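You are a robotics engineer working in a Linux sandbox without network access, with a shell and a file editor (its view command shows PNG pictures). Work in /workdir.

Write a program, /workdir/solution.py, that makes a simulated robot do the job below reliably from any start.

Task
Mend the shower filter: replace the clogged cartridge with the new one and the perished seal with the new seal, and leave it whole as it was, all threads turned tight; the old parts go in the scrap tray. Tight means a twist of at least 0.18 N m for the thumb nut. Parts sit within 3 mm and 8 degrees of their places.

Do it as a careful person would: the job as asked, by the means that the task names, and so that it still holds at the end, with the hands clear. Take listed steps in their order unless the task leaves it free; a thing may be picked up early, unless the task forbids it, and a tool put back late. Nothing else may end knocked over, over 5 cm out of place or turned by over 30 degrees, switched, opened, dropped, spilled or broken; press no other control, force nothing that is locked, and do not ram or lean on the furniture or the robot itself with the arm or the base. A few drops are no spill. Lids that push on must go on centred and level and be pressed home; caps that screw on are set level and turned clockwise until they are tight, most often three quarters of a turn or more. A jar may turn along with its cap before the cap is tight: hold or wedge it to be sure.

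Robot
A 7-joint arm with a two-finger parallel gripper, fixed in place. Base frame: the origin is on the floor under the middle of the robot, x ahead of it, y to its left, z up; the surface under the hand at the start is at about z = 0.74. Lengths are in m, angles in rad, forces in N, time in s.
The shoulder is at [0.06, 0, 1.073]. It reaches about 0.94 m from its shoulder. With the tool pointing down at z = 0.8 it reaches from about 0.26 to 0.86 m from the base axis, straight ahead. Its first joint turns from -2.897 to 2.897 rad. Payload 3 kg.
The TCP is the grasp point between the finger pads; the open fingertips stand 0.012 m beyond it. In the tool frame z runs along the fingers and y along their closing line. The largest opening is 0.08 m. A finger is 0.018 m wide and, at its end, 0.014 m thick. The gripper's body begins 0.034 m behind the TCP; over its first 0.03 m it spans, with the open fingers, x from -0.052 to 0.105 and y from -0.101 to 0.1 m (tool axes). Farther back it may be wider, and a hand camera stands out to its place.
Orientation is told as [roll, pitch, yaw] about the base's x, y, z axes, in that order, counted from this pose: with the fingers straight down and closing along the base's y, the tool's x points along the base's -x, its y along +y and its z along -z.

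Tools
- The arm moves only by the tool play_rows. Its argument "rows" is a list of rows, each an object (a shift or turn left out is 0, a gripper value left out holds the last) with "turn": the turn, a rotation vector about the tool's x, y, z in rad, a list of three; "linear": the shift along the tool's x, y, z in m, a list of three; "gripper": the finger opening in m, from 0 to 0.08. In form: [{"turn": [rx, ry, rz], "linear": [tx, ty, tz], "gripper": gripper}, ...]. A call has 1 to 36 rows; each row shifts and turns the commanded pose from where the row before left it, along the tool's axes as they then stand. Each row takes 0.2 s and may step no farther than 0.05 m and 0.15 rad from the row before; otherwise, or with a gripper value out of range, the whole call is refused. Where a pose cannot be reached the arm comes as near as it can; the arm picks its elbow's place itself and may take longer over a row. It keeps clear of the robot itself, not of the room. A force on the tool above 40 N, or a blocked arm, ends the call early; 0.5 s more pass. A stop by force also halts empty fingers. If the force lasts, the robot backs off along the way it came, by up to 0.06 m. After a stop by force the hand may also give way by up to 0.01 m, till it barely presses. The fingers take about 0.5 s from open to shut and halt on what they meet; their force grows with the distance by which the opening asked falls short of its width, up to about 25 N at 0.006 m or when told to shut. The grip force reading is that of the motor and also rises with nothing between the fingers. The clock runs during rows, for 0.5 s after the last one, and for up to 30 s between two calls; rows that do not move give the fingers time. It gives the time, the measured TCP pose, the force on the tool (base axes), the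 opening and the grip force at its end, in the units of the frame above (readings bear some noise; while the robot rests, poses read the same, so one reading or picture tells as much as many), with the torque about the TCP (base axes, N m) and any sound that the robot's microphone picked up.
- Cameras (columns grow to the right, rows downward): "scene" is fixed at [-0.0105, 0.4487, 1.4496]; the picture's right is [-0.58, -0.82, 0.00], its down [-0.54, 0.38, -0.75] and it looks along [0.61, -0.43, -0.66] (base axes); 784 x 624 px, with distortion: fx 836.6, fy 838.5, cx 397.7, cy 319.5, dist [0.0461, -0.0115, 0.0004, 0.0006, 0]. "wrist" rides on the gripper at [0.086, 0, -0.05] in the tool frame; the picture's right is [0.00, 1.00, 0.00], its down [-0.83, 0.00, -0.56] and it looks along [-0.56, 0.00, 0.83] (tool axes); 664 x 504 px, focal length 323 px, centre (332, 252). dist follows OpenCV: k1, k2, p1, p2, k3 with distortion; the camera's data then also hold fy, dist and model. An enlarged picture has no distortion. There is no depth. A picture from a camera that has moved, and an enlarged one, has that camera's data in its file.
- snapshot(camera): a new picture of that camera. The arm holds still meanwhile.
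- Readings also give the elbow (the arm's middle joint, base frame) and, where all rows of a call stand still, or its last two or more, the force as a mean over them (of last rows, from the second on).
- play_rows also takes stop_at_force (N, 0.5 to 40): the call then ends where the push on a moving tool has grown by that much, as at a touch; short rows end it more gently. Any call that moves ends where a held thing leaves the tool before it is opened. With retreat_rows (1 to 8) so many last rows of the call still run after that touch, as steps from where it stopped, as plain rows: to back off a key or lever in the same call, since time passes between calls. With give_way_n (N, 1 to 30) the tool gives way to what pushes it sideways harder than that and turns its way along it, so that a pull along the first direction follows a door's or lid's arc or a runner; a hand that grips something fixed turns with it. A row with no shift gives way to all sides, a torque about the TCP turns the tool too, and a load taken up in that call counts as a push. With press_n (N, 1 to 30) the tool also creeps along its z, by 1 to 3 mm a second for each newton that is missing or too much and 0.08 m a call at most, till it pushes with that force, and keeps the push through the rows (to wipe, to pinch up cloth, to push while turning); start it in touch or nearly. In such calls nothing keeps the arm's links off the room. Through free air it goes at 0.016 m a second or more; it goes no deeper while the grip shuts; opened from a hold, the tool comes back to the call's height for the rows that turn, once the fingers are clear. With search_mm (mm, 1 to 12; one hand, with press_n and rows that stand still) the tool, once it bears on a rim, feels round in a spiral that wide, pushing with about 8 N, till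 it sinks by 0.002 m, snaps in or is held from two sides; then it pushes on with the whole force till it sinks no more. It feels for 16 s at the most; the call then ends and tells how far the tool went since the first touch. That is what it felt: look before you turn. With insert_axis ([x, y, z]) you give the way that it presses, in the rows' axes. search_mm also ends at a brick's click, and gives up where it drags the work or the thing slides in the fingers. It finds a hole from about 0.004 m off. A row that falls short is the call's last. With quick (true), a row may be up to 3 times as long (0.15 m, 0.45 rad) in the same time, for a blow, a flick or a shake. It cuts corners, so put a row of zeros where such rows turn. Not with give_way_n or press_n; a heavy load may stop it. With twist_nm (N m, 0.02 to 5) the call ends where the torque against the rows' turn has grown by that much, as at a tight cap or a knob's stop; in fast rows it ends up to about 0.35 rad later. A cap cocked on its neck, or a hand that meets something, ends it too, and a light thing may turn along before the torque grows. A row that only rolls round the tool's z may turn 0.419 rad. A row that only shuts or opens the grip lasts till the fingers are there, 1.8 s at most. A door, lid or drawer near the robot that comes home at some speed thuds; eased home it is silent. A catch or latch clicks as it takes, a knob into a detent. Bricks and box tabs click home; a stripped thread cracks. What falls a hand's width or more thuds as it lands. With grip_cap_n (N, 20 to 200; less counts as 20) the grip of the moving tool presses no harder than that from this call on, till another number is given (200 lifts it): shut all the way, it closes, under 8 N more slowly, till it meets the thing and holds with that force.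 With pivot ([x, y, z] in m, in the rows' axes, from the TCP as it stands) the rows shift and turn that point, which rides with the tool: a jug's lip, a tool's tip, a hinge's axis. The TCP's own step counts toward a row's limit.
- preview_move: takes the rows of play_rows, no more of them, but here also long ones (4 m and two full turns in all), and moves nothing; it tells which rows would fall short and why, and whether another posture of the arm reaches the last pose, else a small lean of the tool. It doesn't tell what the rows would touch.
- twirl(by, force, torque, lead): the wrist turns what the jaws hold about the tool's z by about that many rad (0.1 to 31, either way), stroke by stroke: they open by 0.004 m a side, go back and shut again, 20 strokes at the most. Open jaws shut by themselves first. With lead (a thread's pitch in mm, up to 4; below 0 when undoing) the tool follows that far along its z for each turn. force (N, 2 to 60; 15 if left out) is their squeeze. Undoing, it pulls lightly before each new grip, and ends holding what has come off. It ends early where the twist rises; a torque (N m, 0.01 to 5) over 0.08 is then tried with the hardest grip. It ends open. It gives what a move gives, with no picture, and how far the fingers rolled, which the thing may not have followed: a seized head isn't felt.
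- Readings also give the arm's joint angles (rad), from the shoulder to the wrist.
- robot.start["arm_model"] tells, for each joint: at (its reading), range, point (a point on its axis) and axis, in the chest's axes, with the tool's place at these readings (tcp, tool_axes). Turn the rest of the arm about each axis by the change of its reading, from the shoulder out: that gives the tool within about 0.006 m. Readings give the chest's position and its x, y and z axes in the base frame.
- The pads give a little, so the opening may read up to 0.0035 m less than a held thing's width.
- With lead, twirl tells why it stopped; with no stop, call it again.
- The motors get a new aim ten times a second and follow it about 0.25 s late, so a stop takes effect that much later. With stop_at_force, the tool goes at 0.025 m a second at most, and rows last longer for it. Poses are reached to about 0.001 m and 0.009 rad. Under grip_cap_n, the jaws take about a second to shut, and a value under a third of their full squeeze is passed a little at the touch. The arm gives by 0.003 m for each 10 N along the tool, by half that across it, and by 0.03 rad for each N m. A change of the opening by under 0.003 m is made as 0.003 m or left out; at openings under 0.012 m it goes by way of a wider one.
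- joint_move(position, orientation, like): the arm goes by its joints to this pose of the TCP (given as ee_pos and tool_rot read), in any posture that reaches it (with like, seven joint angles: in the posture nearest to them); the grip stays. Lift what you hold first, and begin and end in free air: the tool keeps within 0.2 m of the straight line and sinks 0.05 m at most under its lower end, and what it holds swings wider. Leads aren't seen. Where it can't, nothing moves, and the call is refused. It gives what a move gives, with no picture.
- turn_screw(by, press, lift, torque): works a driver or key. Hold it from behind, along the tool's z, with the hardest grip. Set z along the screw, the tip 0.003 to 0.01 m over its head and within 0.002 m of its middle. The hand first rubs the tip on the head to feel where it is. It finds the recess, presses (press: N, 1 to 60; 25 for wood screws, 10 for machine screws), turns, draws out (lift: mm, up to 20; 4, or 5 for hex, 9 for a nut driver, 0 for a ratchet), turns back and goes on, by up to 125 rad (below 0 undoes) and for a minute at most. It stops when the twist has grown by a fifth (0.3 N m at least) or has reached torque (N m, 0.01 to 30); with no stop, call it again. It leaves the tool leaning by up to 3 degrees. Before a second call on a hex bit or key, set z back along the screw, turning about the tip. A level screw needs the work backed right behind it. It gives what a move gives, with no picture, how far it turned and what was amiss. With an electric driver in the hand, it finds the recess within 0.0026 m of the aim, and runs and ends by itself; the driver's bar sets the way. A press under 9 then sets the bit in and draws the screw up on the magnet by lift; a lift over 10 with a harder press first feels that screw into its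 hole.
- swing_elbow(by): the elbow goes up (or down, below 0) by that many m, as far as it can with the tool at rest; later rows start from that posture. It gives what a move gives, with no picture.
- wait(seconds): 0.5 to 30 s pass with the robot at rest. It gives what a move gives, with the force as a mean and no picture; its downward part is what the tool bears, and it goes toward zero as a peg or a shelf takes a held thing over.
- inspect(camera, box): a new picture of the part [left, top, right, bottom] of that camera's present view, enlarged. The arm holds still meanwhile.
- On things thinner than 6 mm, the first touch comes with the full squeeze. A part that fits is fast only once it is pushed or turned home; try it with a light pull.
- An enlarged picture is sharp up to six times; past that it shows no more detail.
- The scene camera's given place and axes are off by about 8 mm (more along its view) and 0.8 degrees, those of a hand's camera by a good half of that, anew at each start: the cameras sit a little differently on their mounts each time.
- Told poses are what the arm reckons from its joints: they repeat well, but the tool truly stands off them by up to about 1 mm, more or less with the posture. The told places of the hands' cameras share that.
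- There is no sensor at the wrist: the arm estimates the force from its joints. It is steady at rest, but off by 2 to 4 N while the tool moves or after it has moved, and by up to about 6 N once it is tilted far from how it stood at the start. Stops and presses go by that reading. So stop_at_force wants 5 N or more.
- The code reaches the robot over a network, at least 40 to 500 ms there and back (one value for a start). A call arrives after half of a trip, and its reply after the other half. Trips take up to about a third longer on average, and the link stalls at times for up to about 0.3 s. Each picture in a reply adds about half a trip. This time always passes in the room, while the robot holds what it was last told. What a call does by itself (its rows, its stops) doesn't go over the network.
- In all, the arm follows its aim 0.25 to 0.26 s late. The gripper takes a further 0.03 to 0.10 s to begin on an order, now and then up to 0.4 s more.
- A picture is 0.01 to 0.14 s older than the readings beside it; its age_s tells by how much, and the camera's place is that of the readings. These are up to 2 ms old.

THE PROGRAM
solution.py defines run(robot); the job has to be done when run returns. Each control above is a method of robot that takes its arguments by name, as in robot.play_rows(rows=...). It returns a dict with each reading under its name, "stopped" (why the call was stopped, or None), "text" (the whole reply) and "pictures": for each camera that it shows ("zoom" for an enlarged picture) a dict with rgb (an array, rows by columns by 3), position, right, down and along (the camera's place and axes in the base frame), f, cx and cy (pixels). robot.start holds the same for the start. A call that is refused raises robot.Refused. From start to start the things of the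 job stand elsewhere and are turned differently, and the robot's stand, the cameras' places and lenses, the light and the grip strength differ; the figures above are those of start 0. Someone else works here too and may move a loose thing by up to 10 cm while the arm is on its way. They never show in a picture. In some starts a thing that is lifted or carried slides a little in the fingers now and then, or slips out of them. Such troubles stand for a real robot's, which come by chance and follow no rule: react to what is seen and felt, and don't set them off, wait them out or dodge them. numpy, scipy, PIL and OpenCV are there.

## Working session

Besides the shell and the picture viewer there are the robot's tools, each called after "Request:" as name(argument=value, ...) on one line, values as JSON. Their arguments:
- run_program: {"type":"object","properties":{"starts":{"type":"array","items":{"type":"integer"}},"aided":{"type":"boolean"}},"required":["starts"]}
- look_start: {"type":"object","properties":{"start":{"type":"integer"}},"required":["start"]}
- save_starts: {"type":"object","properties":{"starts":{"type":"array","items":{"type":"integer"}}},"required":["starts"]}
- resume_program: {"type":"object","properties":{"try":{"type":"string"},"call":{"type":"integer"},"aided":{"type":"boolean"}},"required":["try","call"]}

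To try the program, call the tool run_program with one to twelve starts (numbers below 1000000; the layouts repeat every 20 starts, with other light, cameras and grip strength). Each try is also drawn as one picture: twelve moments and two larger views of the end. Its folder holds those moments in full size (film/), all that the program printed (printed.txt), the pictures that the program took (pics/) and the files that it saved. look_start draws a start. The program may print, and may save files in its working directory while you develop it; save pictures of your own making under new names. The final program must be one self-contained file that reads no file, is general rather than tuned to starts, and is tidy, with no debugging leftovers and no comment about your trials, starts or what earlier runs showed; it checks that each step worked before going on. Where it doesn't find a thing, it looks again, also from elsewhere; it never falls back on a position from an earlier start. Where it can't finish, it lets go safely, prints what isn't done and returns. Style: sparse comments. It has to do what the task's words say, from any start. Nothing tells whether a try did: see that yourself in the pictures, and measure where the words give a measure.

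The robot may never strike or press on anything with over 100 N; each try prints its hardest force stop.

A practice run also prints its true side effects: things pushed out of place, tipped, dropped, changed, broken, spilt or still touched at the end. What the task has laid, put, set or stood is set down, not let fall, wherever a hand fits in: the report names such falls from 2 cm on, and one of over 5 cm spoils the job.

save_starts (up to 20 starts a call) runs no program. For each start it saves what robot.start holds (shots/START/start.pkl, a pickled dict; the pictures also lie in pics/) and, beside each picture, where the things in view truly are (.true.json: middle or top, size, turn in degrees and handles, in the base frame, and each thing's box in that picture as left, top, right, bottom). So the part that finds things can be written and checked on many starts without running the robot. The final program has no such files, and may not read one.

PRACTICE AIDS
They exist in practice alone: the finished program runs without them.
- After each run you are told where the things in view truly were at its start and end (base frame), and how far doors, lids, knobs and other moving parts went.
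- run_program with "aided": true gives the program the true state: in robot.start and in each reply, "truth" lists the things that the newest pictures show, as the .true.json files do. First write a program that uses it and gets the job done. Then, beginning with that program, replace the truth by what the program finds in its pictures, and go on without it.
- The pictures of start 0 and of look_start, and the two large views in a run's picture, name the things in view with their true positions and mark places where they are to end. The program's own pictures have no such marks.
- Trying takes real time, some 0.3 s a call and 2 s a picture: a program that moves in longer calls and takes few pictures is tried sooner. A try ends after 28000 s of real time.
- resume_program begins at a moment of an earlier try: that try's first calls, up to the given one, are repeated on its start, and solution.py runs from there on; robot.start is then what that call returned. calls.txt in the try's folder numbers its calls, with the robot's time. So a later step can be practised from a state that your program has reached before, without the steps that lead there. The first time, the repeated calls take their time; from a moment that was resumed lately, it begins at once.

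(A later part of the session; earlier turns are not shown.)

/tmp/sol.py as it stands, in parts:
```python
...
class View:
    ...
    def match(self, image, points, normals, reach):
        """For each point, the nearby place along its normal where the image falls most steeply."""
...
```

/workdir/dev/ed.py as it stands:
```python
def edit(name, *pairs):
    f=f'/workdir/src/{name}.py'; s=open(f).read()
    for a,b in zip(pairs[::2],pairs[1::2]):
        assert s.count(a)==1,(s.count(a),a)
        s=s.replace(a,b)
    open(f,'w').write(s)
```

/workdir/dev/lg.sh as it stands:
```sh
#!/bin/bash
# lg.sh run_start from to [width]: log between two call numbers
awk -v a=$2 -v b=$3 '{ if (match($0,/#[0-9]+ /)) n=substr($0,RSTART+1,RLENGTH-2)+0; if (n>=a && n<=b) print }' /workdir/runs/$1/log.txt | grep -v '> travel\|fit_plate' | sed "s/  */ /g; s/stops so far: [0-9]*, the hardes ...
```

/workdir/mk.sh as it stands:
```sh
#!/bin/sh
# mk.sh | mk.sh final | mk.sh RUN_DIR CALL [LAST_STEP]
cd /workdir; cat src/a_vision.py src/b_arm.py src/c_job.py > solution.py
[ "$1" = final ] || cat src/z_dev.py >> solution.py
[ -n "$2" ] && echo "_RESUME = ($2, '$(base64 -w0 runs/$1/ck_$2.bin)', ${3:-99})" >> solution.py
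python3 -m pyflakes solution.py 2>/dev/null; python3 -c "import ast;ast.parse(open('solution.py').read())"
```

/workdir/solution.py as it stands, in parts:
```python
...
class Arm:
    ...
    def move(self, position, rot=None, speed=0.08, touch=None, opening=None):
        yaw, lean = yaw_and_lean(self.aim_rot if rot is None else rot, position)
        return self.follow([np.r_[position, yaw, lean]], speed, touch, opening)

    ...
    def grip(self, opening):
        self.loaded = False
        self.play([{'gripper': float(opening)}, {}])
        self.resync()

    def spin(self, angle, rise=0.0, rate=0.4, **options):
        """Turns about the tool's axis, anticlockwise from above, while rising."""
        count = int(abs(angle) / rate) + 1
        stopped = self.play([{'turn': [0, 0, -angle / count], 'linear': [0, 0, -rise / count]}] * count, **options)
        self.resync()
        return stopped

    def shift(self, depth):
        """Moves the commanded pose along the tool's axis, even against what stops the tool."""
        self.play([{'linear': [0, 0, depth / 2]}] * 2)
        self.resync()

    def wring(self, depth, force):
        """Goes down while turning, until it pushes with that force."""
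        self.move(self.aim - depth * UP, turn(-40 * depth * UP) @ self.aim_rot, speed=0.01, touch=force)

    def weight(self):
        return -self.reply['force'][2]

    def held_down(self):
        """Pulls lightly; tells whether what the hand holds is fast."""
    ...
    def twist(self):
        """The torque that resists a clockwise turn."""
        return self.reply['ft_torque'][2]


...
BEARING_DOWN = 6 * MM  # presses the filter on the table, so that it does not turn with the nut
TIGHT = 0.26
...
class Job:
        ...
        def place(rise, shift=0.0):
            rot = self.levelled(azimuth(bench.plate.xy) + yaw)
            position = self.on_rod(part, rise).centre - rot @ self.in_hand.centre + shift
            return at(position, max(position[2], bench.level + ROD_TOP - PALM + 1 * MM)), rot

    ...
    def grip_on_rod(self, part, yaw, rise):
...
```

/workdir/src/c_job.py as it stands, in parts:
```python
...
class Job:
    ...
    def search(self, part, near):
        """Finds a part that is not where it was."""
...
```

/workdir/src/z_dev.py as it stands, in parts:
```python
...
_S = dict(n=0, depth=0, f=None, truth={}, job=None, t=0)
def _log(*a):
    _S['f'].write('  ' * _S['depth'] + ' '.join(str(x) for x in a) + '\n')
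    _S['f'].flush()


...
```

Request:
run_program(starts=[1,5,6,7,8,9,10,11], aided=true)

```text
start 1: the program ran to its end; ended at 599 s after 417 calls; force stops 0; side effects: none; picture: runs/029_start1/film.png
truly, at the start (base frame, m): filter head middle [0.601, 0.217, 0.817], turned -53.0 degrees; carbon block middle [0.601, 0.217, 0.811], turned -53.0 degrees; new cartridge middle [0.662, 0.007, 0.762], turned -82.0 degrees; filter cover middle [0.601, 0.217, 0.828], turned -53.0 degrees; new seal middle [0.672, -0.063, 0.748], turned -82.0 degrees; thumb nut middle [0.601, 0.217, 0.89], turned -53.0 degrees; clogged cartridge middle [0.601, 0.217, 0.847], turned -53.0 degrees; perished seal middle [0.601, 0.217, 0.875], turned -53.0 degrees; scrap top [0.677, 0.471, 0.744], turned -70.0 degrees; filter tray middle [0.666, -0.023, 0.745], turned -82.0 degrees
truly, at the end (base frame, m): filter head middle [0.593, 0.211, 0.817], turned -52.0 degrees; carbon block middle [0.593, 0.211, 0.811], turned -53.0 degrees; new cartridge middle [0.593, 0.211, 0.847], turned -45.0 degrees; filter cover middle [0.593, 0.211, 0.828], turned -39.0 degrees; new seal middle [0.594, 0.211, 0.875], turned -108.0 degrees; thumb nut middle [0.593, 0.211, 0.89], turned -69.0 degrees; clogged cartridge middle [0.655, 0.507, 0.762], turned 57.0 degrees; perished seal middle [0.683, 0.463, 0.748], turned -36.0 degrees; scrap top [0.677, 0.471, 0.744], turned -69.0 degrees; filter tray middle [0.666, -0.023, 0.745], turned -82.0 degrees; scrap tray middle [0.677, 0.471, 0.754], turned -69.0 degrees; filter leaflet middle [0.967, 0.227, 0.873], turned -110.0 degrees

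start 5: the program ran to its end; ended at 679 s after 451 calls; force stops 0; side effects: none; picture: runs/029_start5/film.png
truly, at the start (base frame, m): filter head middle [0.656, 0.06, 0.817], turned -82.0 degrees; carbon block middle [0.656, 0.06, 0.811], turned -82.0 degrees; new cartridge middle [0.637, -0.135, 0.762], turned -94.0 degrees; filter cover middle [0.656, 0.06, 0.828], turned -82.0 degrees; new seal middle [0.633, -0.205, 0.748], turned -94.0 degrees; thumb nut middle [0.656, 0.06, 0.89], turned -82.0 degrees; clogged cartridge middle [0.656, 0.06, 0.847], turned -82.0 degrees; perished seal middle [0.656, 0.06, 0.875], turned -82.0 degrees; scrap top [0.606, 0.267, 0.744], turned -71.0 degrees
truly, at the end (base frame, m): filter head middle [0.65, 0.058, 0.817], turned -86.0 degrees; carbon block middle [0.651, 0.059, 0.811], turned -90.0 degrees; new cartridge middle [0.651, 0.059, 0.847], turned -38.0 degrees; filter cover middle [0.65, 0.059, 0.828], turned -75.0 degrees; new seal middle [0.651, 0.059, 0.875], turned -98.0 degrees; thumb nut middle [0.65, 0.058, 0.89], turned -116.0 degrees; clogged cartridge middle [0.594, 0.298, 0.762], turned 5.0 degrees; perished seal middle [0.61, 0.258, 0.748], turned -67.0 degrees; scrap top [0.606, 0.267, 0.744], turned -71.0 degrees; scrap tray middle [0.606, 0.267, 0.754], turned -71.0 degrees; filter tray middle [0.635, -0.165, 0.745], turned -94.0 degrees; filter leaflet middle [0.933, 0.168, 0.873], turned -89.0 degrees

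start 6: the program ran to its end; ended at 553 s after 416 calls; force stops 0; side effects: none; picture: runs/029_start6/film.png
truly, at the start (base frame, m): filter head middle [0.64, 0.083, 0.817], turned -101.0 degrees; carbon block middle [0.64, 0.083, 0.811], turned -101.0 degrees; new cartridge middle [0.662, -0.11, 0.762], turned -72.0 degrees; filter cover middle [0.64, 0.083, 0.828], turned -101.0 degrees; new seal middle [0.683, -0.176, 0.748], turned -72.0 degrees; thumb nut middle [0.64, 0.083, 0.89], turned -101.0 degrees; clogged cartridge middle [0.64, 0.083, 0.847], turned -101.0 degrees; perished seal middle [0.64, 0.083, 0.875], turned -101.0 degrees; scrap top [0.681, 0.335, 0.744], turned -110.0 degrees; filter tray middle [0.671, -0.138, 0.745], turned -72.0 degrees
truly, at the end (base frame, m): filter head middle [0.634, 0.084, 0.817], turned -104.0 degrees; carbon block middle [0.634, 0.085, 0.811], turned -104.0 degrees; new cartridge middle [0.634, 0.085, 0.847], turned -39.0 degrees; filter cover middle [0.634, 0.084, 0.828], turned -88.0 degrees; new seal middle [0.635, 0.084, 0.875], turned -103.0 degrees; thumb nut middle [0.634, 0.084, 0.89], turned 101.0 degrees; clogged cartridge middle [0.694, 0.374, 0.762], turned -60.0 degrees; perished seal middle [0.676, 0.326, 0.748], turned -108.0 degrees; scrap top [0.681, 0.336, 0.744], turned -110.0 degrees; filter tray middle [0.671, -0.138, 0.745], turned -72.0 degrees; scrap tray middle [0.681, 0.336, 0.754], turned -110.0 degrees; filter leaflet middle [0.993, 0.064, 0.873], turned -89.0 degrees

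start 7: the program ran to its end; ended at 588 s after 436 calls; force stops 0; side effects: none; picture: runs/029_start7/film.png
truly, at the start (base frame, m): filter head middle [0.555, 0.163, 0.817], turned -140.0 degrees; carbon block middle [0.555, 0.163, 0.811], turned -140.0 degrees; new cartridge middle [0.699, -0.039, 0.762], turned -96.0 degrees; filter cover middle [0.555, 0.163, 0.828], turned -140.0 degrees; new seal middle [0.691, -0.108, 0.748], turned -96.0 degrees; thumb nut middle [0.555, 0.163, 0.89], turned -140.0 degrees; clogged cartridge middle [0.555, 0.163, 0.847], turned -140.0 degrees; perished seal middle [0.555, 0.163, 0.875], turned -140.0 degrees; scrap top [0.662, 0.361, 0.744], turned -81.0 degrees; filter tray middle [0.696, -0.069, 0.745], turned -96.0 degrees
truly, at the end (base frame, m): filter head middle [0.548, 0.156, 0.817], turned -127.0 degrees; carbon block middle [0.548, 0.155, 0.811], turned -127.0 degrees; new cartridge middle [0.548, 0.155, 0.847], turned -59.0 degrees; filter cover middle [0.548, 0.155, 0.828], turned -122.0 degrees; new seal middle [0.548, 0.155, 0.875], turned -77.0 degrees; thumb nut middle [0.548, 0.156, 0.89], turned 72.0 degrees; clogged cartridge middle [0.653, 0.39, 0.762], turned -66.0 degrees; perished seal middle [0.665, 0.351, 0.748], turned -115.0 degrees; scrap top [0.662, 0.361, 0.744], turned -81.0 degrees; scrap tray middle [0.662, 0.361, 0.754], turned -81.0 degrees; filter tray middle [0.696, -0.069, 0.745], turned -96.0 degrees

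start 8: the program ran to its end; ended at 618 s after 440 calls; force stops 1, the hardest at 40 N; side effects: none; picture: runs/029_start8/film.png
truly, at the start (base frame, m): filter head middle [0.594, 0.262, 0.817], turned -70.0 degrees; carbon block middle [0.594, 0.262, 0.811], turned -70.0 degrees; new cartridge middle [0.752, -0.016, 0.762], turned -108.0 degrees; filter cover middle [0.594, 0.262, 0.828], turned -70.0 degrees; new seal middle [0.73, -0.083, 0.748], turned -108.0 degrees; thumb nut middle [0.594, 0.262, 0.89], turned -70.0 degrees; clogged cartridge middle [0.594, 0.262, 0.847], turned -70.0 degrees; perished seal middle [0.594, 0.262, 0.875], turned -70.0 degrees; scrap top [0.718, 0.456, 0.744], turned -84.0 degrees
truly, at the end (base frame, m): filter head middle [0.6, 0.266, 0.817], turned -64.0 degrees; carbon block middle [0.6, 0.267, 0.811], turned -64.0 degrees; new cartridge middle [0.599, 0.267, 0.847], turned -64.0 degrees; filter cover middle [0.6, 0.266, 0.828], turned -76.0 degrees; new seal middle [0.6, 0.266, 0.875], turned 163.0 degrees; thumb nut middle [0.6, 0.266, 0.89], turned 133.0 degrees; clogged cartridge middle [0.723, 0.413, 0.762], turned -55.0 degrees; perished seal middle [0.709, 0.445, 0.748], turned -80.0 degrees; scrap top [0.721, 0.45, 0.744], turned -84.0 degrees; scrap tray middle [0.721, 0.45, 0.754], turned -84.0 degrees; filter tray middle [0.743, -0.045, 0.745], turned -108.0 degrees; filter leaflet middle [1.012, 0.256, 0.873], turned -87.0 degrees

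start 9: the program ran to its end; ended at 619 s after 445 calls; force stops 0; side effects: none; picture: runs/029_start9/film.png
truly, at the start (base frame, m): filter head middle [0.61, 0.034, 0.817], turned -75.0 degrees; carbon block middle [0.61, 0.034, 0.811], turned -75.0 degrees; new cartridge middle [0.544, -0.203, 0.762], turned -87.0 degrees; filter cover middle [0.61, 0.034, 0.828], turned -75.0 degrees; new seal middle [0.547, -0.272, 0.748], turned -87.0 degrees; thumb nut middle [0.61, 0.034, 0.89], turned -75.0 degrees; clogged cartridge middle [0.61, 0.034, 0.847], turned -75.0 degrees; perished seal middle [0.61, 0.034, 0.875], turned -75.0 degrees; scrap top [0.508, 0.252, 0.744], turned -110.0 degrees; scrap tray middle [0.508, 0.252, 0.754], turned -110.0 degrees
truly, at the end (base frame, m): filter head middle [0.617, 0.036, 0.817], turned -77.0 degrees; carbon block middle [0.618, 0.036, 0.811], turned -76.0 degrees; new cartridge middle [0.618, 0.037, 0.847], turned -48.0 degrees; filter cover middle [0.617, 0.037, 0.828], turned -69.0 degrees; new seal middle [0.618, 0.036, 0.875], turned -103.0 degrees; thumb nut middle [0.617, 0.036, 0.89], turned -90.0 degrees; clogged cartridge middle [0.521, 0.282, 0.762], turned 19.0 degrees; perished seal middle [0.504, 0.241, 0.748], turned -53.0 degrees; scrap top [0.508, 0.252, 0.744], turned -110.0 degrees; filter leaflet middle [0.844, 0.01, 0.873], turned -84.0 degrees; scrap tray middle [0.508, 0.252, 0.754], turned -110.0 degrees; filter tray middle [0.545, -0.232, 0.745], turned -87.0 degrees

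start 10: the program ran to its end; ended at 712 s after 419 calls; force stops 0; side effects: none; picture: runs/029_start10/film.png
truly, at the start (base frame, m): filter head middle [0.529, 0.038, 0.817], turned -73.0 degrees; carbon block middle [0.529, 0.038, 0.811], turned -73.0 degrees; new cartridge middle [0.568, -0.149, 0.762], turned -81.0 degrees; filter cover middle [0.529, 0.038, 0.828], turned -73.0 degrees; new seal middle [0.579, -0.218, 0.748], turned -81.0 degrees; thumb nut middle [0.529, 0.038, 0.89], turned -73.0 degrees; clogged cartridge middle [0.529, 0.038, 0.847], turned -73.0 degrees; perished seal middle [0.529, 0.038, 0.875], turned -73.0 degrees; scrap top [0.556, 0.23, 0.744], turned -85.0 degrees; filter tray middle [0.572, -0.179, 0.745], turned -81.0 degrees; scrap tray middle [0.556, 0.23, 0.754], turned -85.0 degrees; filter leaflet middle [0.9, 0.118, 0.873], turned -97.0 degrees
truly, at the end (base frame, m): filter head middle [0.525, 0.036, 0.817], turned -70.0 degrees; carbon block middle [0.525, 0.035, 0.811], turned -70.0 degrees; new cartridge middle [0.525, 0.035, 0.847], turned -45.0 degrees; filter cover middle [0.525, 0.035, 0.828], turned -65.0 degrees; new seal middle [0.525, 0.035, 0.875], turned -116.0 degrees; thumb nut middle [0.525, 0.036, 0.89], turned -90.0 degrees; clogged cartridge middle [0.55, 0.26, 0.762], turned -3.0 degrees; perished seal middle [0.557, 0.21, 0.748], turned -34.0 degrees; scrap top [0.556, 0.23, 0.744], turned -85.0 degrees; scrap tray middle [0.556, 0.23, 0.754], turned -85.0 degrees; filter tray middle [0.572, -0.179, 0.745], turned -81.0 degrees; filter leaflet middle [0.9, 0.118, 0.873], turned -97.0 degrees

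start 11: the program ran to its end; ended at 624 s after 425 calls; force stops 0; side effects: none; picture: runs/029_start11/film.png
truly, at the start (base frame, m): filter head middle [0.667, 0.019, 0.817], turned -116.0 degrees; carbon block middle [0.667, 0.019, 0.811], turned -116.0 degrees; new cartridge middle [0.595, -0.189, 0.762], turned -86.0 degrees; filter cover middle [0.667, 0.019, 0.828], turned -116.0 degrees; new seal middle [0.6, -0.259, 0.748], turned -86.0 degrees; thumb nut middle [0.667, 0.019, 0.89], turned -116.0 degrees; clogged cartridge middle [0.667, 0.019, 0.847], turned -116.0 degrees; perished seal middle [0.667, 0.019, 0.875], turned -116.0 degrees; scrap top [0.594, 0.23, 0.744], turned -81.0 degrees; scrap tray middle [0.594, 0.23, 0.754], turned -81.0 degrees
truly, at the end (base frame, m): filter head middle [0.662, 0.021, 0.817], turned -113.0 degrees; carbon block middle [0.661, 0.021, 0.811], turned -113.0 degrees; new cartridge middle [0.662, 0.02, 0.847], turned -51.0 degrees; filter cover middle [0.661, 0.021, 0.828], turned -104.0 degrees; new seal middle [0.661, 0.021, 0.875], turned -89.0 degrees; thumb nut middle [0.662, 0.021, 0.89], turned 84.0 degrees; clogged cartridge middle [0.586, 0.261, 0.762], turned -42.0 degrees; perished seal middle [0.596, 0.222, 0.748], turned -94.0 degrees; scrap top [0.594, 0.231, 0.744], turned -81.0 degrees; filter leaflet middle [0.905, -0.035, 0.873], turned -84.0 degrees; scrap tray middle [0.594, 0.231, 0.754], turned -81.0 degrees; filter tray middle [0.597, -0.219, 0.745], turned -86.0 degrees
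```

```bash
cd /workdir; for s in 1 5 6 7 8 9 10 11; do echo "== $s $(cat runs/029_start$s/printed.txt | head -3) $(tail -1 runs/029_start$s/log.txt)"; grep -n '^ *! \|> recover\|> examine\|40 N\|thud\|crack\|blocked' runs/029_start$s/log.txt | sed 's/  */ /g; s/, /,/g' | cut -c1-230 | head -8; done
```

```text
== 1  cpu 10.980697994
== 5  cpu 12.890131944
== 6  cpu 11.275774231000002
== 7  cpu 10.760473938
== 8  cpu 12.729604672
395: #216 9r {'stop_at_force': 28} t=373.1 p=[0.6011,0.2659,0.886] r=[0.0,0.0,0.519] F=[-2.7,-1.4,-1.1] Tz=0.37 o=0.0229 g=28.4 stopped in row 5: the force on the tool passed its limit at 40 N (the readings are from after the stop
431: ! travel Dropped()
432: ! lower_onto_rod Dropped()
433: ! start_thread Dropped()
434: > recover(thumb nut)
442: > examine(thumb nut,[0.5044 0.1312 0.7509])
== 9  cpu 13.440259531999999
272: > examine(new cartridge,[ 0.5449 -0.2023 0.7624])
== 10  cpu 11.466257697
119: ! travel Dropped()
120: ! park Dropped()
121: > recover(thumb nut)
129: > examine(thumb nut,[0.6946 0.0318 0.7507])
== 11  cpu 13.295489282
304: > examine(cover,[ 0.4076 -0.101 0.7836])
```

```bash
cd /workdir && cat > dev/tz.sh <<'E'
#!/bin/bash
# last two tightening strokes: Tz readings
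for r in "$@"; do echo -n "$r n=$(grep -c '> tightening_stroke' $r/log.txt) "; awk '/> tightening_stroke/{f=1; p=s; s=""} /< tightening_stroke/{f=0} f&&/#[0-9]+ /&&/Tz=/{match($0,/Tz=[-0-9.]+/); t=substr($0,RSTART+3,RLENGTH-3); match($0,/ g=[-0-9.]+/); g=substr($0,RSTART+3,RLENGTH-3)+0; if (g>10) {s=s" "t; G=g; n++; m+=t}} END{k=split(p,a," "); printf "g%s mean%.2f ..%s %s %s |%s\n",G,m/n,a[k-2],a[k-1],a[k],s}' $r/log.txt; done
E
chmod +x dev/tz.sh; dev/tz.sh runs/029_*
```

```text
runs/029_start1 n=9 g24.4 mean-0.18 ..-0.03 -0.1 -0.12 | -0.07 -0.08 -0.06 -0.21 -0.06 -0.19 -0.23 -0.41 -0.22 -0.05 0.17 0.14 0.11 0.05 0.02 0.09 0.06
runs/029_start10 n=9 g35 mean-0.07 ..-0.04 -0.24 -0.26 | 0.0 -0.01 0.09 0.06 0.09 -0.03 0.07 0.11 0.08 -0.02 -0.08 -0.14 0.05 -0.06 -0.23 0.1 0.13 0.11 0.29 0.24 0.35 0.23
runs/029_start11 n=9 g27.2 mean0.08 ..0.15 -0.09 -0.08 | -0.1 -0.11 0.0 -0.12 -0.1 0.13 0.19 0.01 -0.02 0.03 0.12 0.39 0.57 0.56 0.64 0.53
runs/029_start5 n=9 g25.1 mean-0.06 ..-0.03 -0.1 -0.07 | -0.11 -0.11 -0.13 -0.09 0.08 0.01 -0.12 -0.21 -0.13 -0.07 0.21 0.1 0.07 0.13 0.29 0.24 0.4 -0.13
runs/029_start6 n=9 g29.8 mean0.12 ..0.06 0.1 0.05 | 0.06 0.03 -0.08 0.08 0.02 0.07 0.13 0.09 0.05 0.13 0.31 0.31 0.34 0.49 0.61 0.59 0.37
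runs/029_start7 n=9 g41.5 mean0.05 ..0.13 -0.09 -0.09 | -0.02 -0.02 -0.08 0.04 0.02 0.11 0.1 0.33 0.36 0.28 0.15 0.03 0.18 0.26 0.22 0.24 0.36 0.4 0.64 0.1
runs/029_start8 n=9 g28 mean0.26 ..0.24 0.29 0.3 | 0.18 0.16 0.08 0.29 0.22 0.22 0.39 0.13 0.4 0.18 0.86 0.71 0.84 0.83 0.36
runs/029_start9 n=9 g34.1 mean0.08 ..0.17 -0.06 -0.03 | 0.21 0.2 -0.01 -0.05 0.06 -0.08 -0.07 0.1 0.01 0.22 0.21 0.57 0.57 0.84 0.33
```

```bash
cd /workdir && cat > dev/tzs.py <<'E'
import re,sys,numpy as np
def strokes(r):
    out=[];f=False
    for l in open(r+'/log.txt'):
        if '> tightening_stroke' in l: f=True; out.append([])
        elif '< tightening_stroke' in l: f=False
        m=re.search(r'#(\d+) 1r .*F=\[(.*?)\] Tz=([-\d.]+) o=([\d.]+) g=([-\d.]+)',l)
        if f and m and float(m[5])>10: out[-1].append((float(m[3]),*map(float,m[2].split(',')),float(m[4])))
    return out
if __name__=='__main__':
  for r in sys.argv[1:]:
    s=strokes(r)
    if len(s)<9: continue
    a=np.array(sum(s[:8],[]))[:,0]; med=np.median(a); a=a-med
    ac=[np.corrcoef(a[:-k],a[k:])[0,1] for k in (1,2,3)]
    cs=0;mx=0
    for x in a: cs=max(0,cs+x-.2); mx=max(mx,cs)
    b=np.array(sum(s[8:],[])); 
    print(r[5:],f'sd {a.std():.2f} ac {np.round(ac,2)} max {a.max():.2f} max6 {np.convolve(a,np.ones(6)/6,"valid").max():.2f} cusum {mx:.2f} Fz {b[-1,3]:.0f} | ',' '.join(f'{x:.2f}' for x in b[-9:,0]-med))
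E
python3 dev/tzs.py runs/028_start[234] runs/029_*
```

```text
028_start2 sd 0.06 ac [-0.01  0.04  0.13] max 0.14 max6 0.05 cusum 0.00 Fz 6 |  -0.08 0.05 0.09 -0.02 0.22 0.24 0.12 0.49 0.67
028_start3 sd 0.08 ac [0.05 0.17 0.23] max 0.23 max6 0.10 cusum 0.03 Fz 11 |  0.04 0.00 0.21 0.63 0.42 0.35 0.21 0.53 0.48
028_start4 sd 0.05 ac [-0.02  0.04  0.11] max 0.11 max6 0.04 cusum 0.00 Fz 16 |  -0.05 0.00 0.01 -0.09 0.21 0.20 0.52 0.50 0.46
029_start1 sd 0.09 ac [ 0.18  0.11 -0.09] max 0.19 max6 0.09 cusum 0.00 Fz 9 |  -0.23 -0.05 0.12 0.34 0.32 0.28 0.22 0.19 0.27
029_start10 sd 0.11 ac [0.39 0.29 0.1 ] max 0.27 max6 0.16 cusum 0.07 Fz 16 |  0.14 0.03 -0.14 0.19 0.22 0.20 0.38 0.33 0.44
029_start11 sd 0.08 ac [-0.07 -0.11 -0.09] max 0.14 max6 0.06 cusum 0.00 Fz 13 |  0.11 -0.07 -0.10 -0.05 0.04 0.31 0.49 0.48 0.56
029_start5 sd 0.07 ac [ 0.19  0.17 -0.03] max 0.21 max6 0.10 cusum 0.01 Fz 11 |  -0.06 0.00 0.28 0.17 0.14 0.20 0.36 0.31 0.47
029_start6 sd 0.06 ac [0.15 0.17 0.02] max 0.15 max6 0.06 cusum 0.00 Fz 11 |  -0.02 -0.06 0.02 0.20 0.20 0.23 0.38 0.50 0.48
029_start7 sd 0.11 ac [ 0.14  0.13 -0.  ] max 0.21 max6 0.12 cusum 0.01 Fz 12 |  0.11 -0.01 0.14 0.22 0.18 0.20 0.32 0.36 0.60
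029_start8 sd 0.10 ac [ 0.26 -0.1   0.04] max 0.29 max6 0.09 cusum 0.09 Fz 8 |  -0.05 0.12 -0.14 0.13 -0.09 0.59 0.44 0.57 0.56
029_start9 sd 0.08 ac [ 0.14 -0.04  0.08] max 0.22 max6 0.12 cusum 0.03 Fz 14 |  -0.15 -0.14 0.04 -0.06 0.15 0.14 0.50 0.50 0.77
```

```bash
cd /workdir && dev/lg.sh 029_start8 196 245 215 | grep -v 'snapshot\|inspect' | cut -c1-215
```

```text
 #196 6r t=338.5 p=[0.7306,-0.0834,0.7789] r=[0.002,0.0,0.887] F=[0.4,0.4,-4.4] Tz=0.32 o=0.0213 g=3.2
 < try_to_pick = True 
 < check_grasp() = None in_hand P([-0.0012 -0.0005 0.0098] ax[ 0. 0. -1.] s1.00) world P([ 0.7317 -0.0827 0.7691] ax[-0. 0. 1.] s0.00) TRUE [0.73,-0.083,0.769] yaw-108.0 tilt0 [0.765,0.774] @197
 > mount(new seal)
 > lower_onto_rod(new seal,0.3000,0.0195)
 #198 36r t=346.6 p=[0.5998,0.2665,0.9236] r=[-0.003,0.005,0.717] F=[-0.2,-0.8,-2.6] Tz=0.32 o=0.0213 g=3.9
 < check_plate() = 0.0002 R([0.6007 0.2658] 117.1) TRUE [0.6,0.266,0.817] yaw-63.0 tilt0 [0.74,0.894] @199
 < check_grasp() = None in_hand P([-0.0013 -0.0003 0.0096] ax[-0. 0. -1.] s1.00) world P([0.601 0.2671 0.914 ] ax[-0. 0.01 1. ] s0.00) TRUE [0.6,0.266,0.914] yaw-118.0 tilt0 [0.909,0.918] @200
 #201 3r t=348.3 p=[0.5996,0.2655,0.9167] r=[-0.003,0.003,0.717] F=[-0.9,0.7,-0.4] Tz=0.28 o=0.0213 g=3.5
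 #202 11r {saf: 5} t=351.1 p=[0.5995,0.2658,0.9037] r=[-0.002,-0.003,0.717] F=[0.1,1.2,-0.4] Tz=0.37 o=0.0213 g=4.1 stopped in row 11: the force on the tool changed by as much as was asked; the commanded pose now li
 #203 2r t=352.1 p=[0.5995,0.2658,0.9037] r=[-0.002,-0.003,0.717] F=[0.0,1.2,-2.9] Tz=0.37 o=0.0213 g=3.4
 #204 3r {saf: 5} t=353.6 p=[0.5996,0.2655,0.9035] r=[0.007,-0.004,0.717] F=[-0.7,1.2,-0.9] Tz=0.43 o=0.0218 g=5.1 stopped in row 3: the force on the tool changed by as much as was asked; the commanded pose now lies
 #205 22r {saf: 22} t=358.7 p=[0.6007,0.2651,0.8832] r=[0.002,-0.011,-0.522] F=[-1.7,-1.8,18.1] Tz=0.51 o=0.0221 g=7.4
 < lower_onto_rod = True 
 #206 2r t=360.3 p=[0.6007,0.2651,0.8834] r=[0.0,-0.009,-0.522] F=[0.6,0.4,-1.1] Tz=0.45 o=0.0382 g=0.0
 > search(new seal,[0.6007 0.2658])
 > seated(new seal)
 #207 2r t=361.4 p=[0.6002,0.2653,0.8925] r=[0.004,-0.003,-0.522] F=[-0.1,0.6,-2.8] Tz=0.45 o=0.0382 g=0.0
 #208 11r t=364.3 p=[0.6007,0.2658,0.9396] r=[0.0,-0.002,0.412] F=[0.6,0.0,-3.2] Tz=0.43 o=0.0796 g=0.1
 < check_plate() = 0.0002 R([0.6009 0.2656] 117.2) TRUE [0.6,0.266,0.817] yaw-63.0 tilt0 [0.74,0.894] @209
 < seated = 0.0005 TRUE [0.6,0.265,0.876] yaw174.0 tilt0 [0.871,0.88] @210
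 < search = None P([0.6009 0.2656 0.8764] ax[0. 0. 1.] s0.00) TRUE [0.6,0.265,0.876] yaw174.0 tilt0 [0.871,0.88] @210
 < mount = True 
 > grip_on_rod(new seal,0.3000,0.0015)
 #211 2r t=365.8 p=[0.6007,0.2658,0.9395] r=[0.0,-0.002,0.41] F=[0.6,-0.1,-3.2] Tz=0.44 o=0.0796 g=0.0
 #212 5r t=367.4 p=[0.6006,0.266,0.9259] r=[-0.002,0.004,0.714] F=[-0.1,0.6,-1.5] Tz=0.37 o=0.0385 g=0.1
 < check_plate() = 0.0003 R([0.601 0.2659] 117.1) TRUE [0.6,0.266,0.817] yaw-63.0 tilt0 [0.74,0.894] @213
 #214 10r {saf: 8} t=370.3 p=[0.6006,0.2658,0.8862] r=[0.0,0.004,0.712] F=[0.1,0.6,-1.6] Tz=0.37 o=0.0385 g=0.0
 #215 2r t=371.5 p=[0.6007,0.2657,0.8863] r=[-0.002,0.004,0.712] F=[0.4,0.1,-1.7] Tz=0.35 o=0.0229 g=27.9
 #216 9r {saf: 28} t=373.1 p=[0.6011,0.2659,0.886] r=[0.0,0.0,0.519] F=[-2.7,-1.4,-1.1] Tz=0.37 o=0.0229 g=28.4 stopped in row 5: the force on the tool passed its limit at 40 N (the readings are from after the stop)
 #217 2r t=374.4 p=[0.6012,0.2663,0.8862] r=[0.0,0.0,0.519] F=[-2.0,-1.4,-2.0] Tz=0.32 o=0.038 g=0.0
 > search(new seal,[0.601 0.2659])
 > seated(new seal)
 #218 2r t=375.4 p=[0.601,0.266,0.903] r=[0.0,0.0,0.519] F=[-1.5,-0.7,-3.6] Tz=0.32 o=0.038 g=0.3
 #219 3r t=376.7 p=[0.6007,0.2659,0.9395] r=[0.0,-0.002,0.415] F=[1.4,-1.5,-2.8] Tz=0.21 o=0.0801 g=0.0
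 < check_plate() = 0.0007 R([0.6004 0.2663] 117.3) TRUE [0.599,0.266,0.817] yaw-63.0 tilt0 [0.74,0.894] @220
 < seated = 0.0011 TRUE [0.599,0.266,0.876] yaw166.0 tilt2 [0.871,0.881] @221
 < search = None P([0.6004 0.2663 0.877 ] ax[0. 0. 1.] s0.00) TRUE [0.599,0.266,0.876] yaw166.0 tilt2 [0.871,0.881] @221
CHECKPOINT 221 8
> bring(thumb nut,_,_)
 > pick(thumb nut,True)
 > try_to_pick(thumb nut,True)
 < plan_grasp(thumb nut,True) = [[0.5017 0.1353 0.7541],rot[0.26 0. 0. ],0.0454] 
 #222 2r t=378.4 p=[0.6009,0.2659,0.9394] r=[0.0,-0.002,0.417] F=[1.2,-1.4,-2.7] Tz=0.21 o=0.0801 g=0.1
 #223 12r t=381.4 p=[0.5023,0.1349,0.799] r=[-0.002,-0.003,0.269] F=[-1.0,0.1,-1.0] Tz=0.27 o=0.045 g=0.1
 < refine(thumb nut,P([0.5017 0.1353 0.7511] ax[0. 0. 1.] s0.95),[v224]) = P([0.5017 0.1352 0.7509] ax[0. 0. 1.] s0.95) TRUE [0.501,0.135,0.75] yaw1.0 tilt0 [0.74,0.761] @224
 #225 2r t=382.7 p=[0.5022,0.135,0.7988] r=[-0.002,-0.003,0.26] F=[-0.9,0.0,-1.4] Tz=0.22 o=0.045 g=0.1
 #226 10r {saf: 6.0} t=385.4 p=[0.5019,0.1351,0.7533] r=[-0.002,-0.002,0.26] F=[-0.2,0.1,0.8] Tz=0.32 o=0.045 g=0.1
 < refine(thumb nut,P([0.5017 0.1352 0.7509] ax[0. 0. 1.] s0.95),[v227]) = P([0.5014 0.135 0.751 ] ax[0. 0. 1.] s0.83) TRUE [0.501,0.135,0.75] yaw1.0 tilt0 [0.74,0.761] @227
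 #228 2r t=386.9 p=[0.502,0.1351,0.7535] r=[-0.002,-0.003,0.26] F=[-0.1,0.2,0.8] Tz=0.32 o=0.0307 g=27.7
 #229 6r t=388.7 p=[0.5024,0.1351,0.7741] r=[-0.002,-0.003,0.26] F=[-0.8,-1.1,-2.9] Tz=0.14 o=0.0307 g=28.4
 < try_to_pick = True 
 < check_grasp() = None in_hand P([0.0006 0.0005 0.0023] ax[-0. -0. -1.] s0.95) world P([0.5016 0.1355 0.7718] ax[ 0. -0. 1.] s0.00) TRUE [0.501,0.135,0.771] yaw1.0 tilt0 [0.761,0.782] @230
 > start_thread(thumb nut)
 > lower_onto_rod(thumb nut,2.8000,0.0100)
 #231 34r t=390.6 p=[0.5126,0.1481,0.7852] r=[0.005,0.0,0.574] F=[0.2,0.3,-2.9] Tz=0.1 o=0.0 g=21.6 stopped in row 6: the held thing left the tool; the commanded pose is now the measured one
 ! travel Dropped()
 ! lower_onto_rod Dropped()
 ! start_thread Dropped()
 > recover(thumb nut)
 #232 2r t=392.1 p=[0.5129,0.1485,0.7855] r=[0.005,0.0,0.574] F=[-0.2,0.5,-2.4] Tz=0.16 o=0.0801 g=0.0
 #233 0r {'seconds': 2} t=394.7 p=[0.5129,0.1485,0.7855] r=[0.005,0.0,0.574] F=[-0.1,0.5,-2.4] Tz=0.18 o=0.0801 g=0.1
 > search(thumb nut,[0.5118 0.1482 0.7829])
 #234 9r t=397.3 p=[0.5113,0.1481,0.9603] r=[0.002,-0.003,0.281] F=[-0.7,-0.7,-4.2] Tz=0.31 o=0.0801 g=0.1
 < candidates(thumb nut,v235) = [P([0.5044 0.1312 0.7509] ax[0. 0. 1.] s0.91),P([1.0467 0.3337 0.7561] ax[ 0.71 -0.71 0. ] s0.21)] TRUE [0.503,0.131,0.75] yaw4.0 tilt0 [0.74,0.761] @235
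 > examine(thumb nut,[0.5044 0.1312 0.7509])
 #236 6r t=399.6 p=[0.5038,0.1303,0.8408] r=[0.003,0.0,0.258] F=[-0.4,0.0,-1.6] Tz=0.15 o=0.0801 g=0.1
 #238 15r t=403.6 p=[0.504,0.1308,0.8406] r=[0.0,0.002,1.855] F=[0.1,0.2,-2.5] Tz=0.38 o=0.0801 g=0.1
 < refine(thumb nut,P([0.5044 0.1312 0.7509] ax[0. 0. 1.] s0.00),[v237,v239]) = P([0.504 0.1313 0.7509] ax[0. 0. 1.] s0.94) TRUE [0.503,0.131,0.75] yaw4.0 tilt0 [0.74,0.761] @239
 < refine(thumb nut,P([0.5016 0.1305 0.7561] ax[-0.38 -0.92 0. ] s0.00),[v237,v239]) = P([0.5056 0.129 0.7556] ax[-0.53 -0.85 0. ] s0.27) TRUE [0.503,0.131,0.75] yaw4.0 tilt0 [0.74,0.761] @239
 < refine(thumb nut,P([0.5016 0.1305 0.7561] ax[0.38 0.92 0. ] s0.00),[v237,v239]) = P([0.5033 0.13 0.7543] ax[0.28 0.96 0. ] s0.31) TRUE [0.503,0.131,0.75] yaw4.0 tilt0 [0.74,0.761] @239
 < refine(thumb nut,P([0.5042 0.1291 0.7561] ax[0.38 0.92 0. ] s0.00),[v237,v239]) = P([0.5049 0.1295 0.7565] ax[0.6 0.8 0. ] s0.20) TRUE [0.503,0.131,0.75] yaw4.0 tilt0 [0.74,0.761] @239
 < refine(thumb nut,P([0.5033 0.1319 0.7509] ax[0. 0. 1.] s0.00),[v237,v239]) = P([0.504 0.1313 0.7509] ax[0. 0. 1.] s0.94) TRUE [0.503,0.131,0.75] yaw4.0 tilt0 [0.74,0.761] @239
 < refine(thumb nut,P([0.5036 0.1279 0.7561] ax[-0.38 -0.92 0. ] s0.00),[v237,v239]) = P([0.5049 0.1289 0.7564] ax[-0.58 -0.82 0. ] s0.23) TRUE [0.503,0.131,0.75] yaw4.0 tilt0 [0.74,0.761] @239
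 < hole_contrast(_,P([0.504 0.1313 0.7509] ax[0. 0. 1.] s0.94),v237) = -0.0234 
 < examine = P([0.504 0.1313 0.7509] ax[0. 0. 1.] s0.94) TRUE [0.503,0.131,0.75] yaw4.0 tilt0 [0.74,0.761] @239
 < search = None P([0.504 0.1313 0.7509] ax[0. 0. 1.] s0.94) TRUE [0.503,0.131,0.75] yaw4.0 tilt0 [0.74,0.761] @239
 > pick(thumb nut,True)
 > try_to_pick(thumb nut,True)
 < plan_grasp(thumb nut,True) = [[0.504 0.1313 0.7539],rot[0.25 0. 0. ],0.0454] 
 #240 2r t=405.6 p=[0.504,0.1308,0.8406] r=[0.0,0.002,1.853] F=[0.0,0.0,-2.6] Tz=0.37 o=0.0801 g=0.1
 #241 15r t=409.2 p=[0.5045,0.1306,0.7993] r=[-0.004,-0.002,0.255] F=[0.5,0.0,-0.8] Tz=0.14 o=0.045 g=0.0
 < refine(thumb nut,P([0.504 0.1313 0.7509] ax[0. 0. 1.] s0.94),[v242]) = P([0.504 0.1311 0.751 ] ax[0. 0. 1.] s0.96) TRUE [0.503,0.131,0.75] yaw4.0 tilt0 [0.74,0.761] @242
 #243 2r t=410.5 p=[0.5045,0.1308,0.7994] r=[-0.004,-0.002,0.257] F=[0.5,0.0,-0.9] Tz=0.14 o=0.045 g=0.0
 #244 10r {saf: 6.0} t=413.1 p=[0.5042,0.1306,0.7539] r=[-0.004,-0.002,0.257] F=[0.9,-0.6,-0.8] Tz=0.31 o=0.045 g=0.0
 < refine(thumb nut,P([0.504 0.1311 0.751 ] ax[0. 0. 1.] s0.96),[v245]) = P([0.5037 0.1311 0.7512] ax[0. 0. 1.] s0.83) TRUE [0.503,0.131,0.75] yaw4.0 tilt0 [0.74,0.761] @245
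```

```bash
cd /workdir/dev && python3 - <<'E'
from ed import edit
edit('b_arm',
'''    def held_down(self):
        """Pulls lightly; tells whether what the hand holds is fast."""''','''    def held_down(self, free_weight):
        """Pulls lightly; tells whether what the hand holds is fast."""''',
'if self.weight() > 5.5:','if self.weight() > free_weight + 5:',
'speed=0.01, touch=force)','speed=0.007, touch=force)')
edit('c_job',
'''            arm.move(*place(above, shift), speed=0.03)
''','''            arm.move(*place(above, shift), speed=0.03)
            free_weight = arm.weight()
''',
'arm.held_down():','arm.held_down(free_weight):',
'arm.wring(rise + 0.012, 28)','arm.wring(rise + 0.012, 26)',
'''TIGHT = 0.26
''','''TIGHT = 0.19
CONVINCING = 0.45  # the twist readings are noisy, so their excess over TIGHT has to add up to this
''',
'''        arm, twists, turned = self.arm, [], 0.0
''','''        arm, twists, turned, excess = self.arm, [], 0.0, 0.0
''',
'sum(twists[-6:]) < 6 * TIGHT:','excess < CONVINCING:',
'''            turned += step
''','''            excess = max(0.0, excess + twists[-1] - TIGHT)
            turned += step
''',
'return sum(twists[-6:]) >= 6 * TIGHT','return excess >= CONVINCING')
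E
cd .. && cat >> src/z_dev.py <<'E'


_EXPERIMENT = False
_put_on = Job.put_on_nut


def _retention(self):
    _put_on(self)
    if not _EXPERIMENT: return
    arm = self.arm
    _log('EXPERIMENT')
    self.grip_on_rod(self.nut, 1.0, 0)
    arm.shift(BEARING_DOWN)
    for step in [-0.025] * 5 + [0.025] * 5 + [0.05] * 16:
        arm.spin(step)
        self.robot.snapshot(camera='scene')
        _log('EXP', step, arm.twist(), _S['truth'].get('thumb nut', {}).get('yaw'), _S['truth'].get('filter head', {}).get('yaw'), round(np.degrees(arm.yaw), 1))
    arm.shift(-BEARING_DOWN)
    arm.grip(self.nut.gape)


Job.put_on_nut = _retention
E
./mk.sh && echo "_EXPERIMENT = True" >> solution.py
```

```text
(no output)
```

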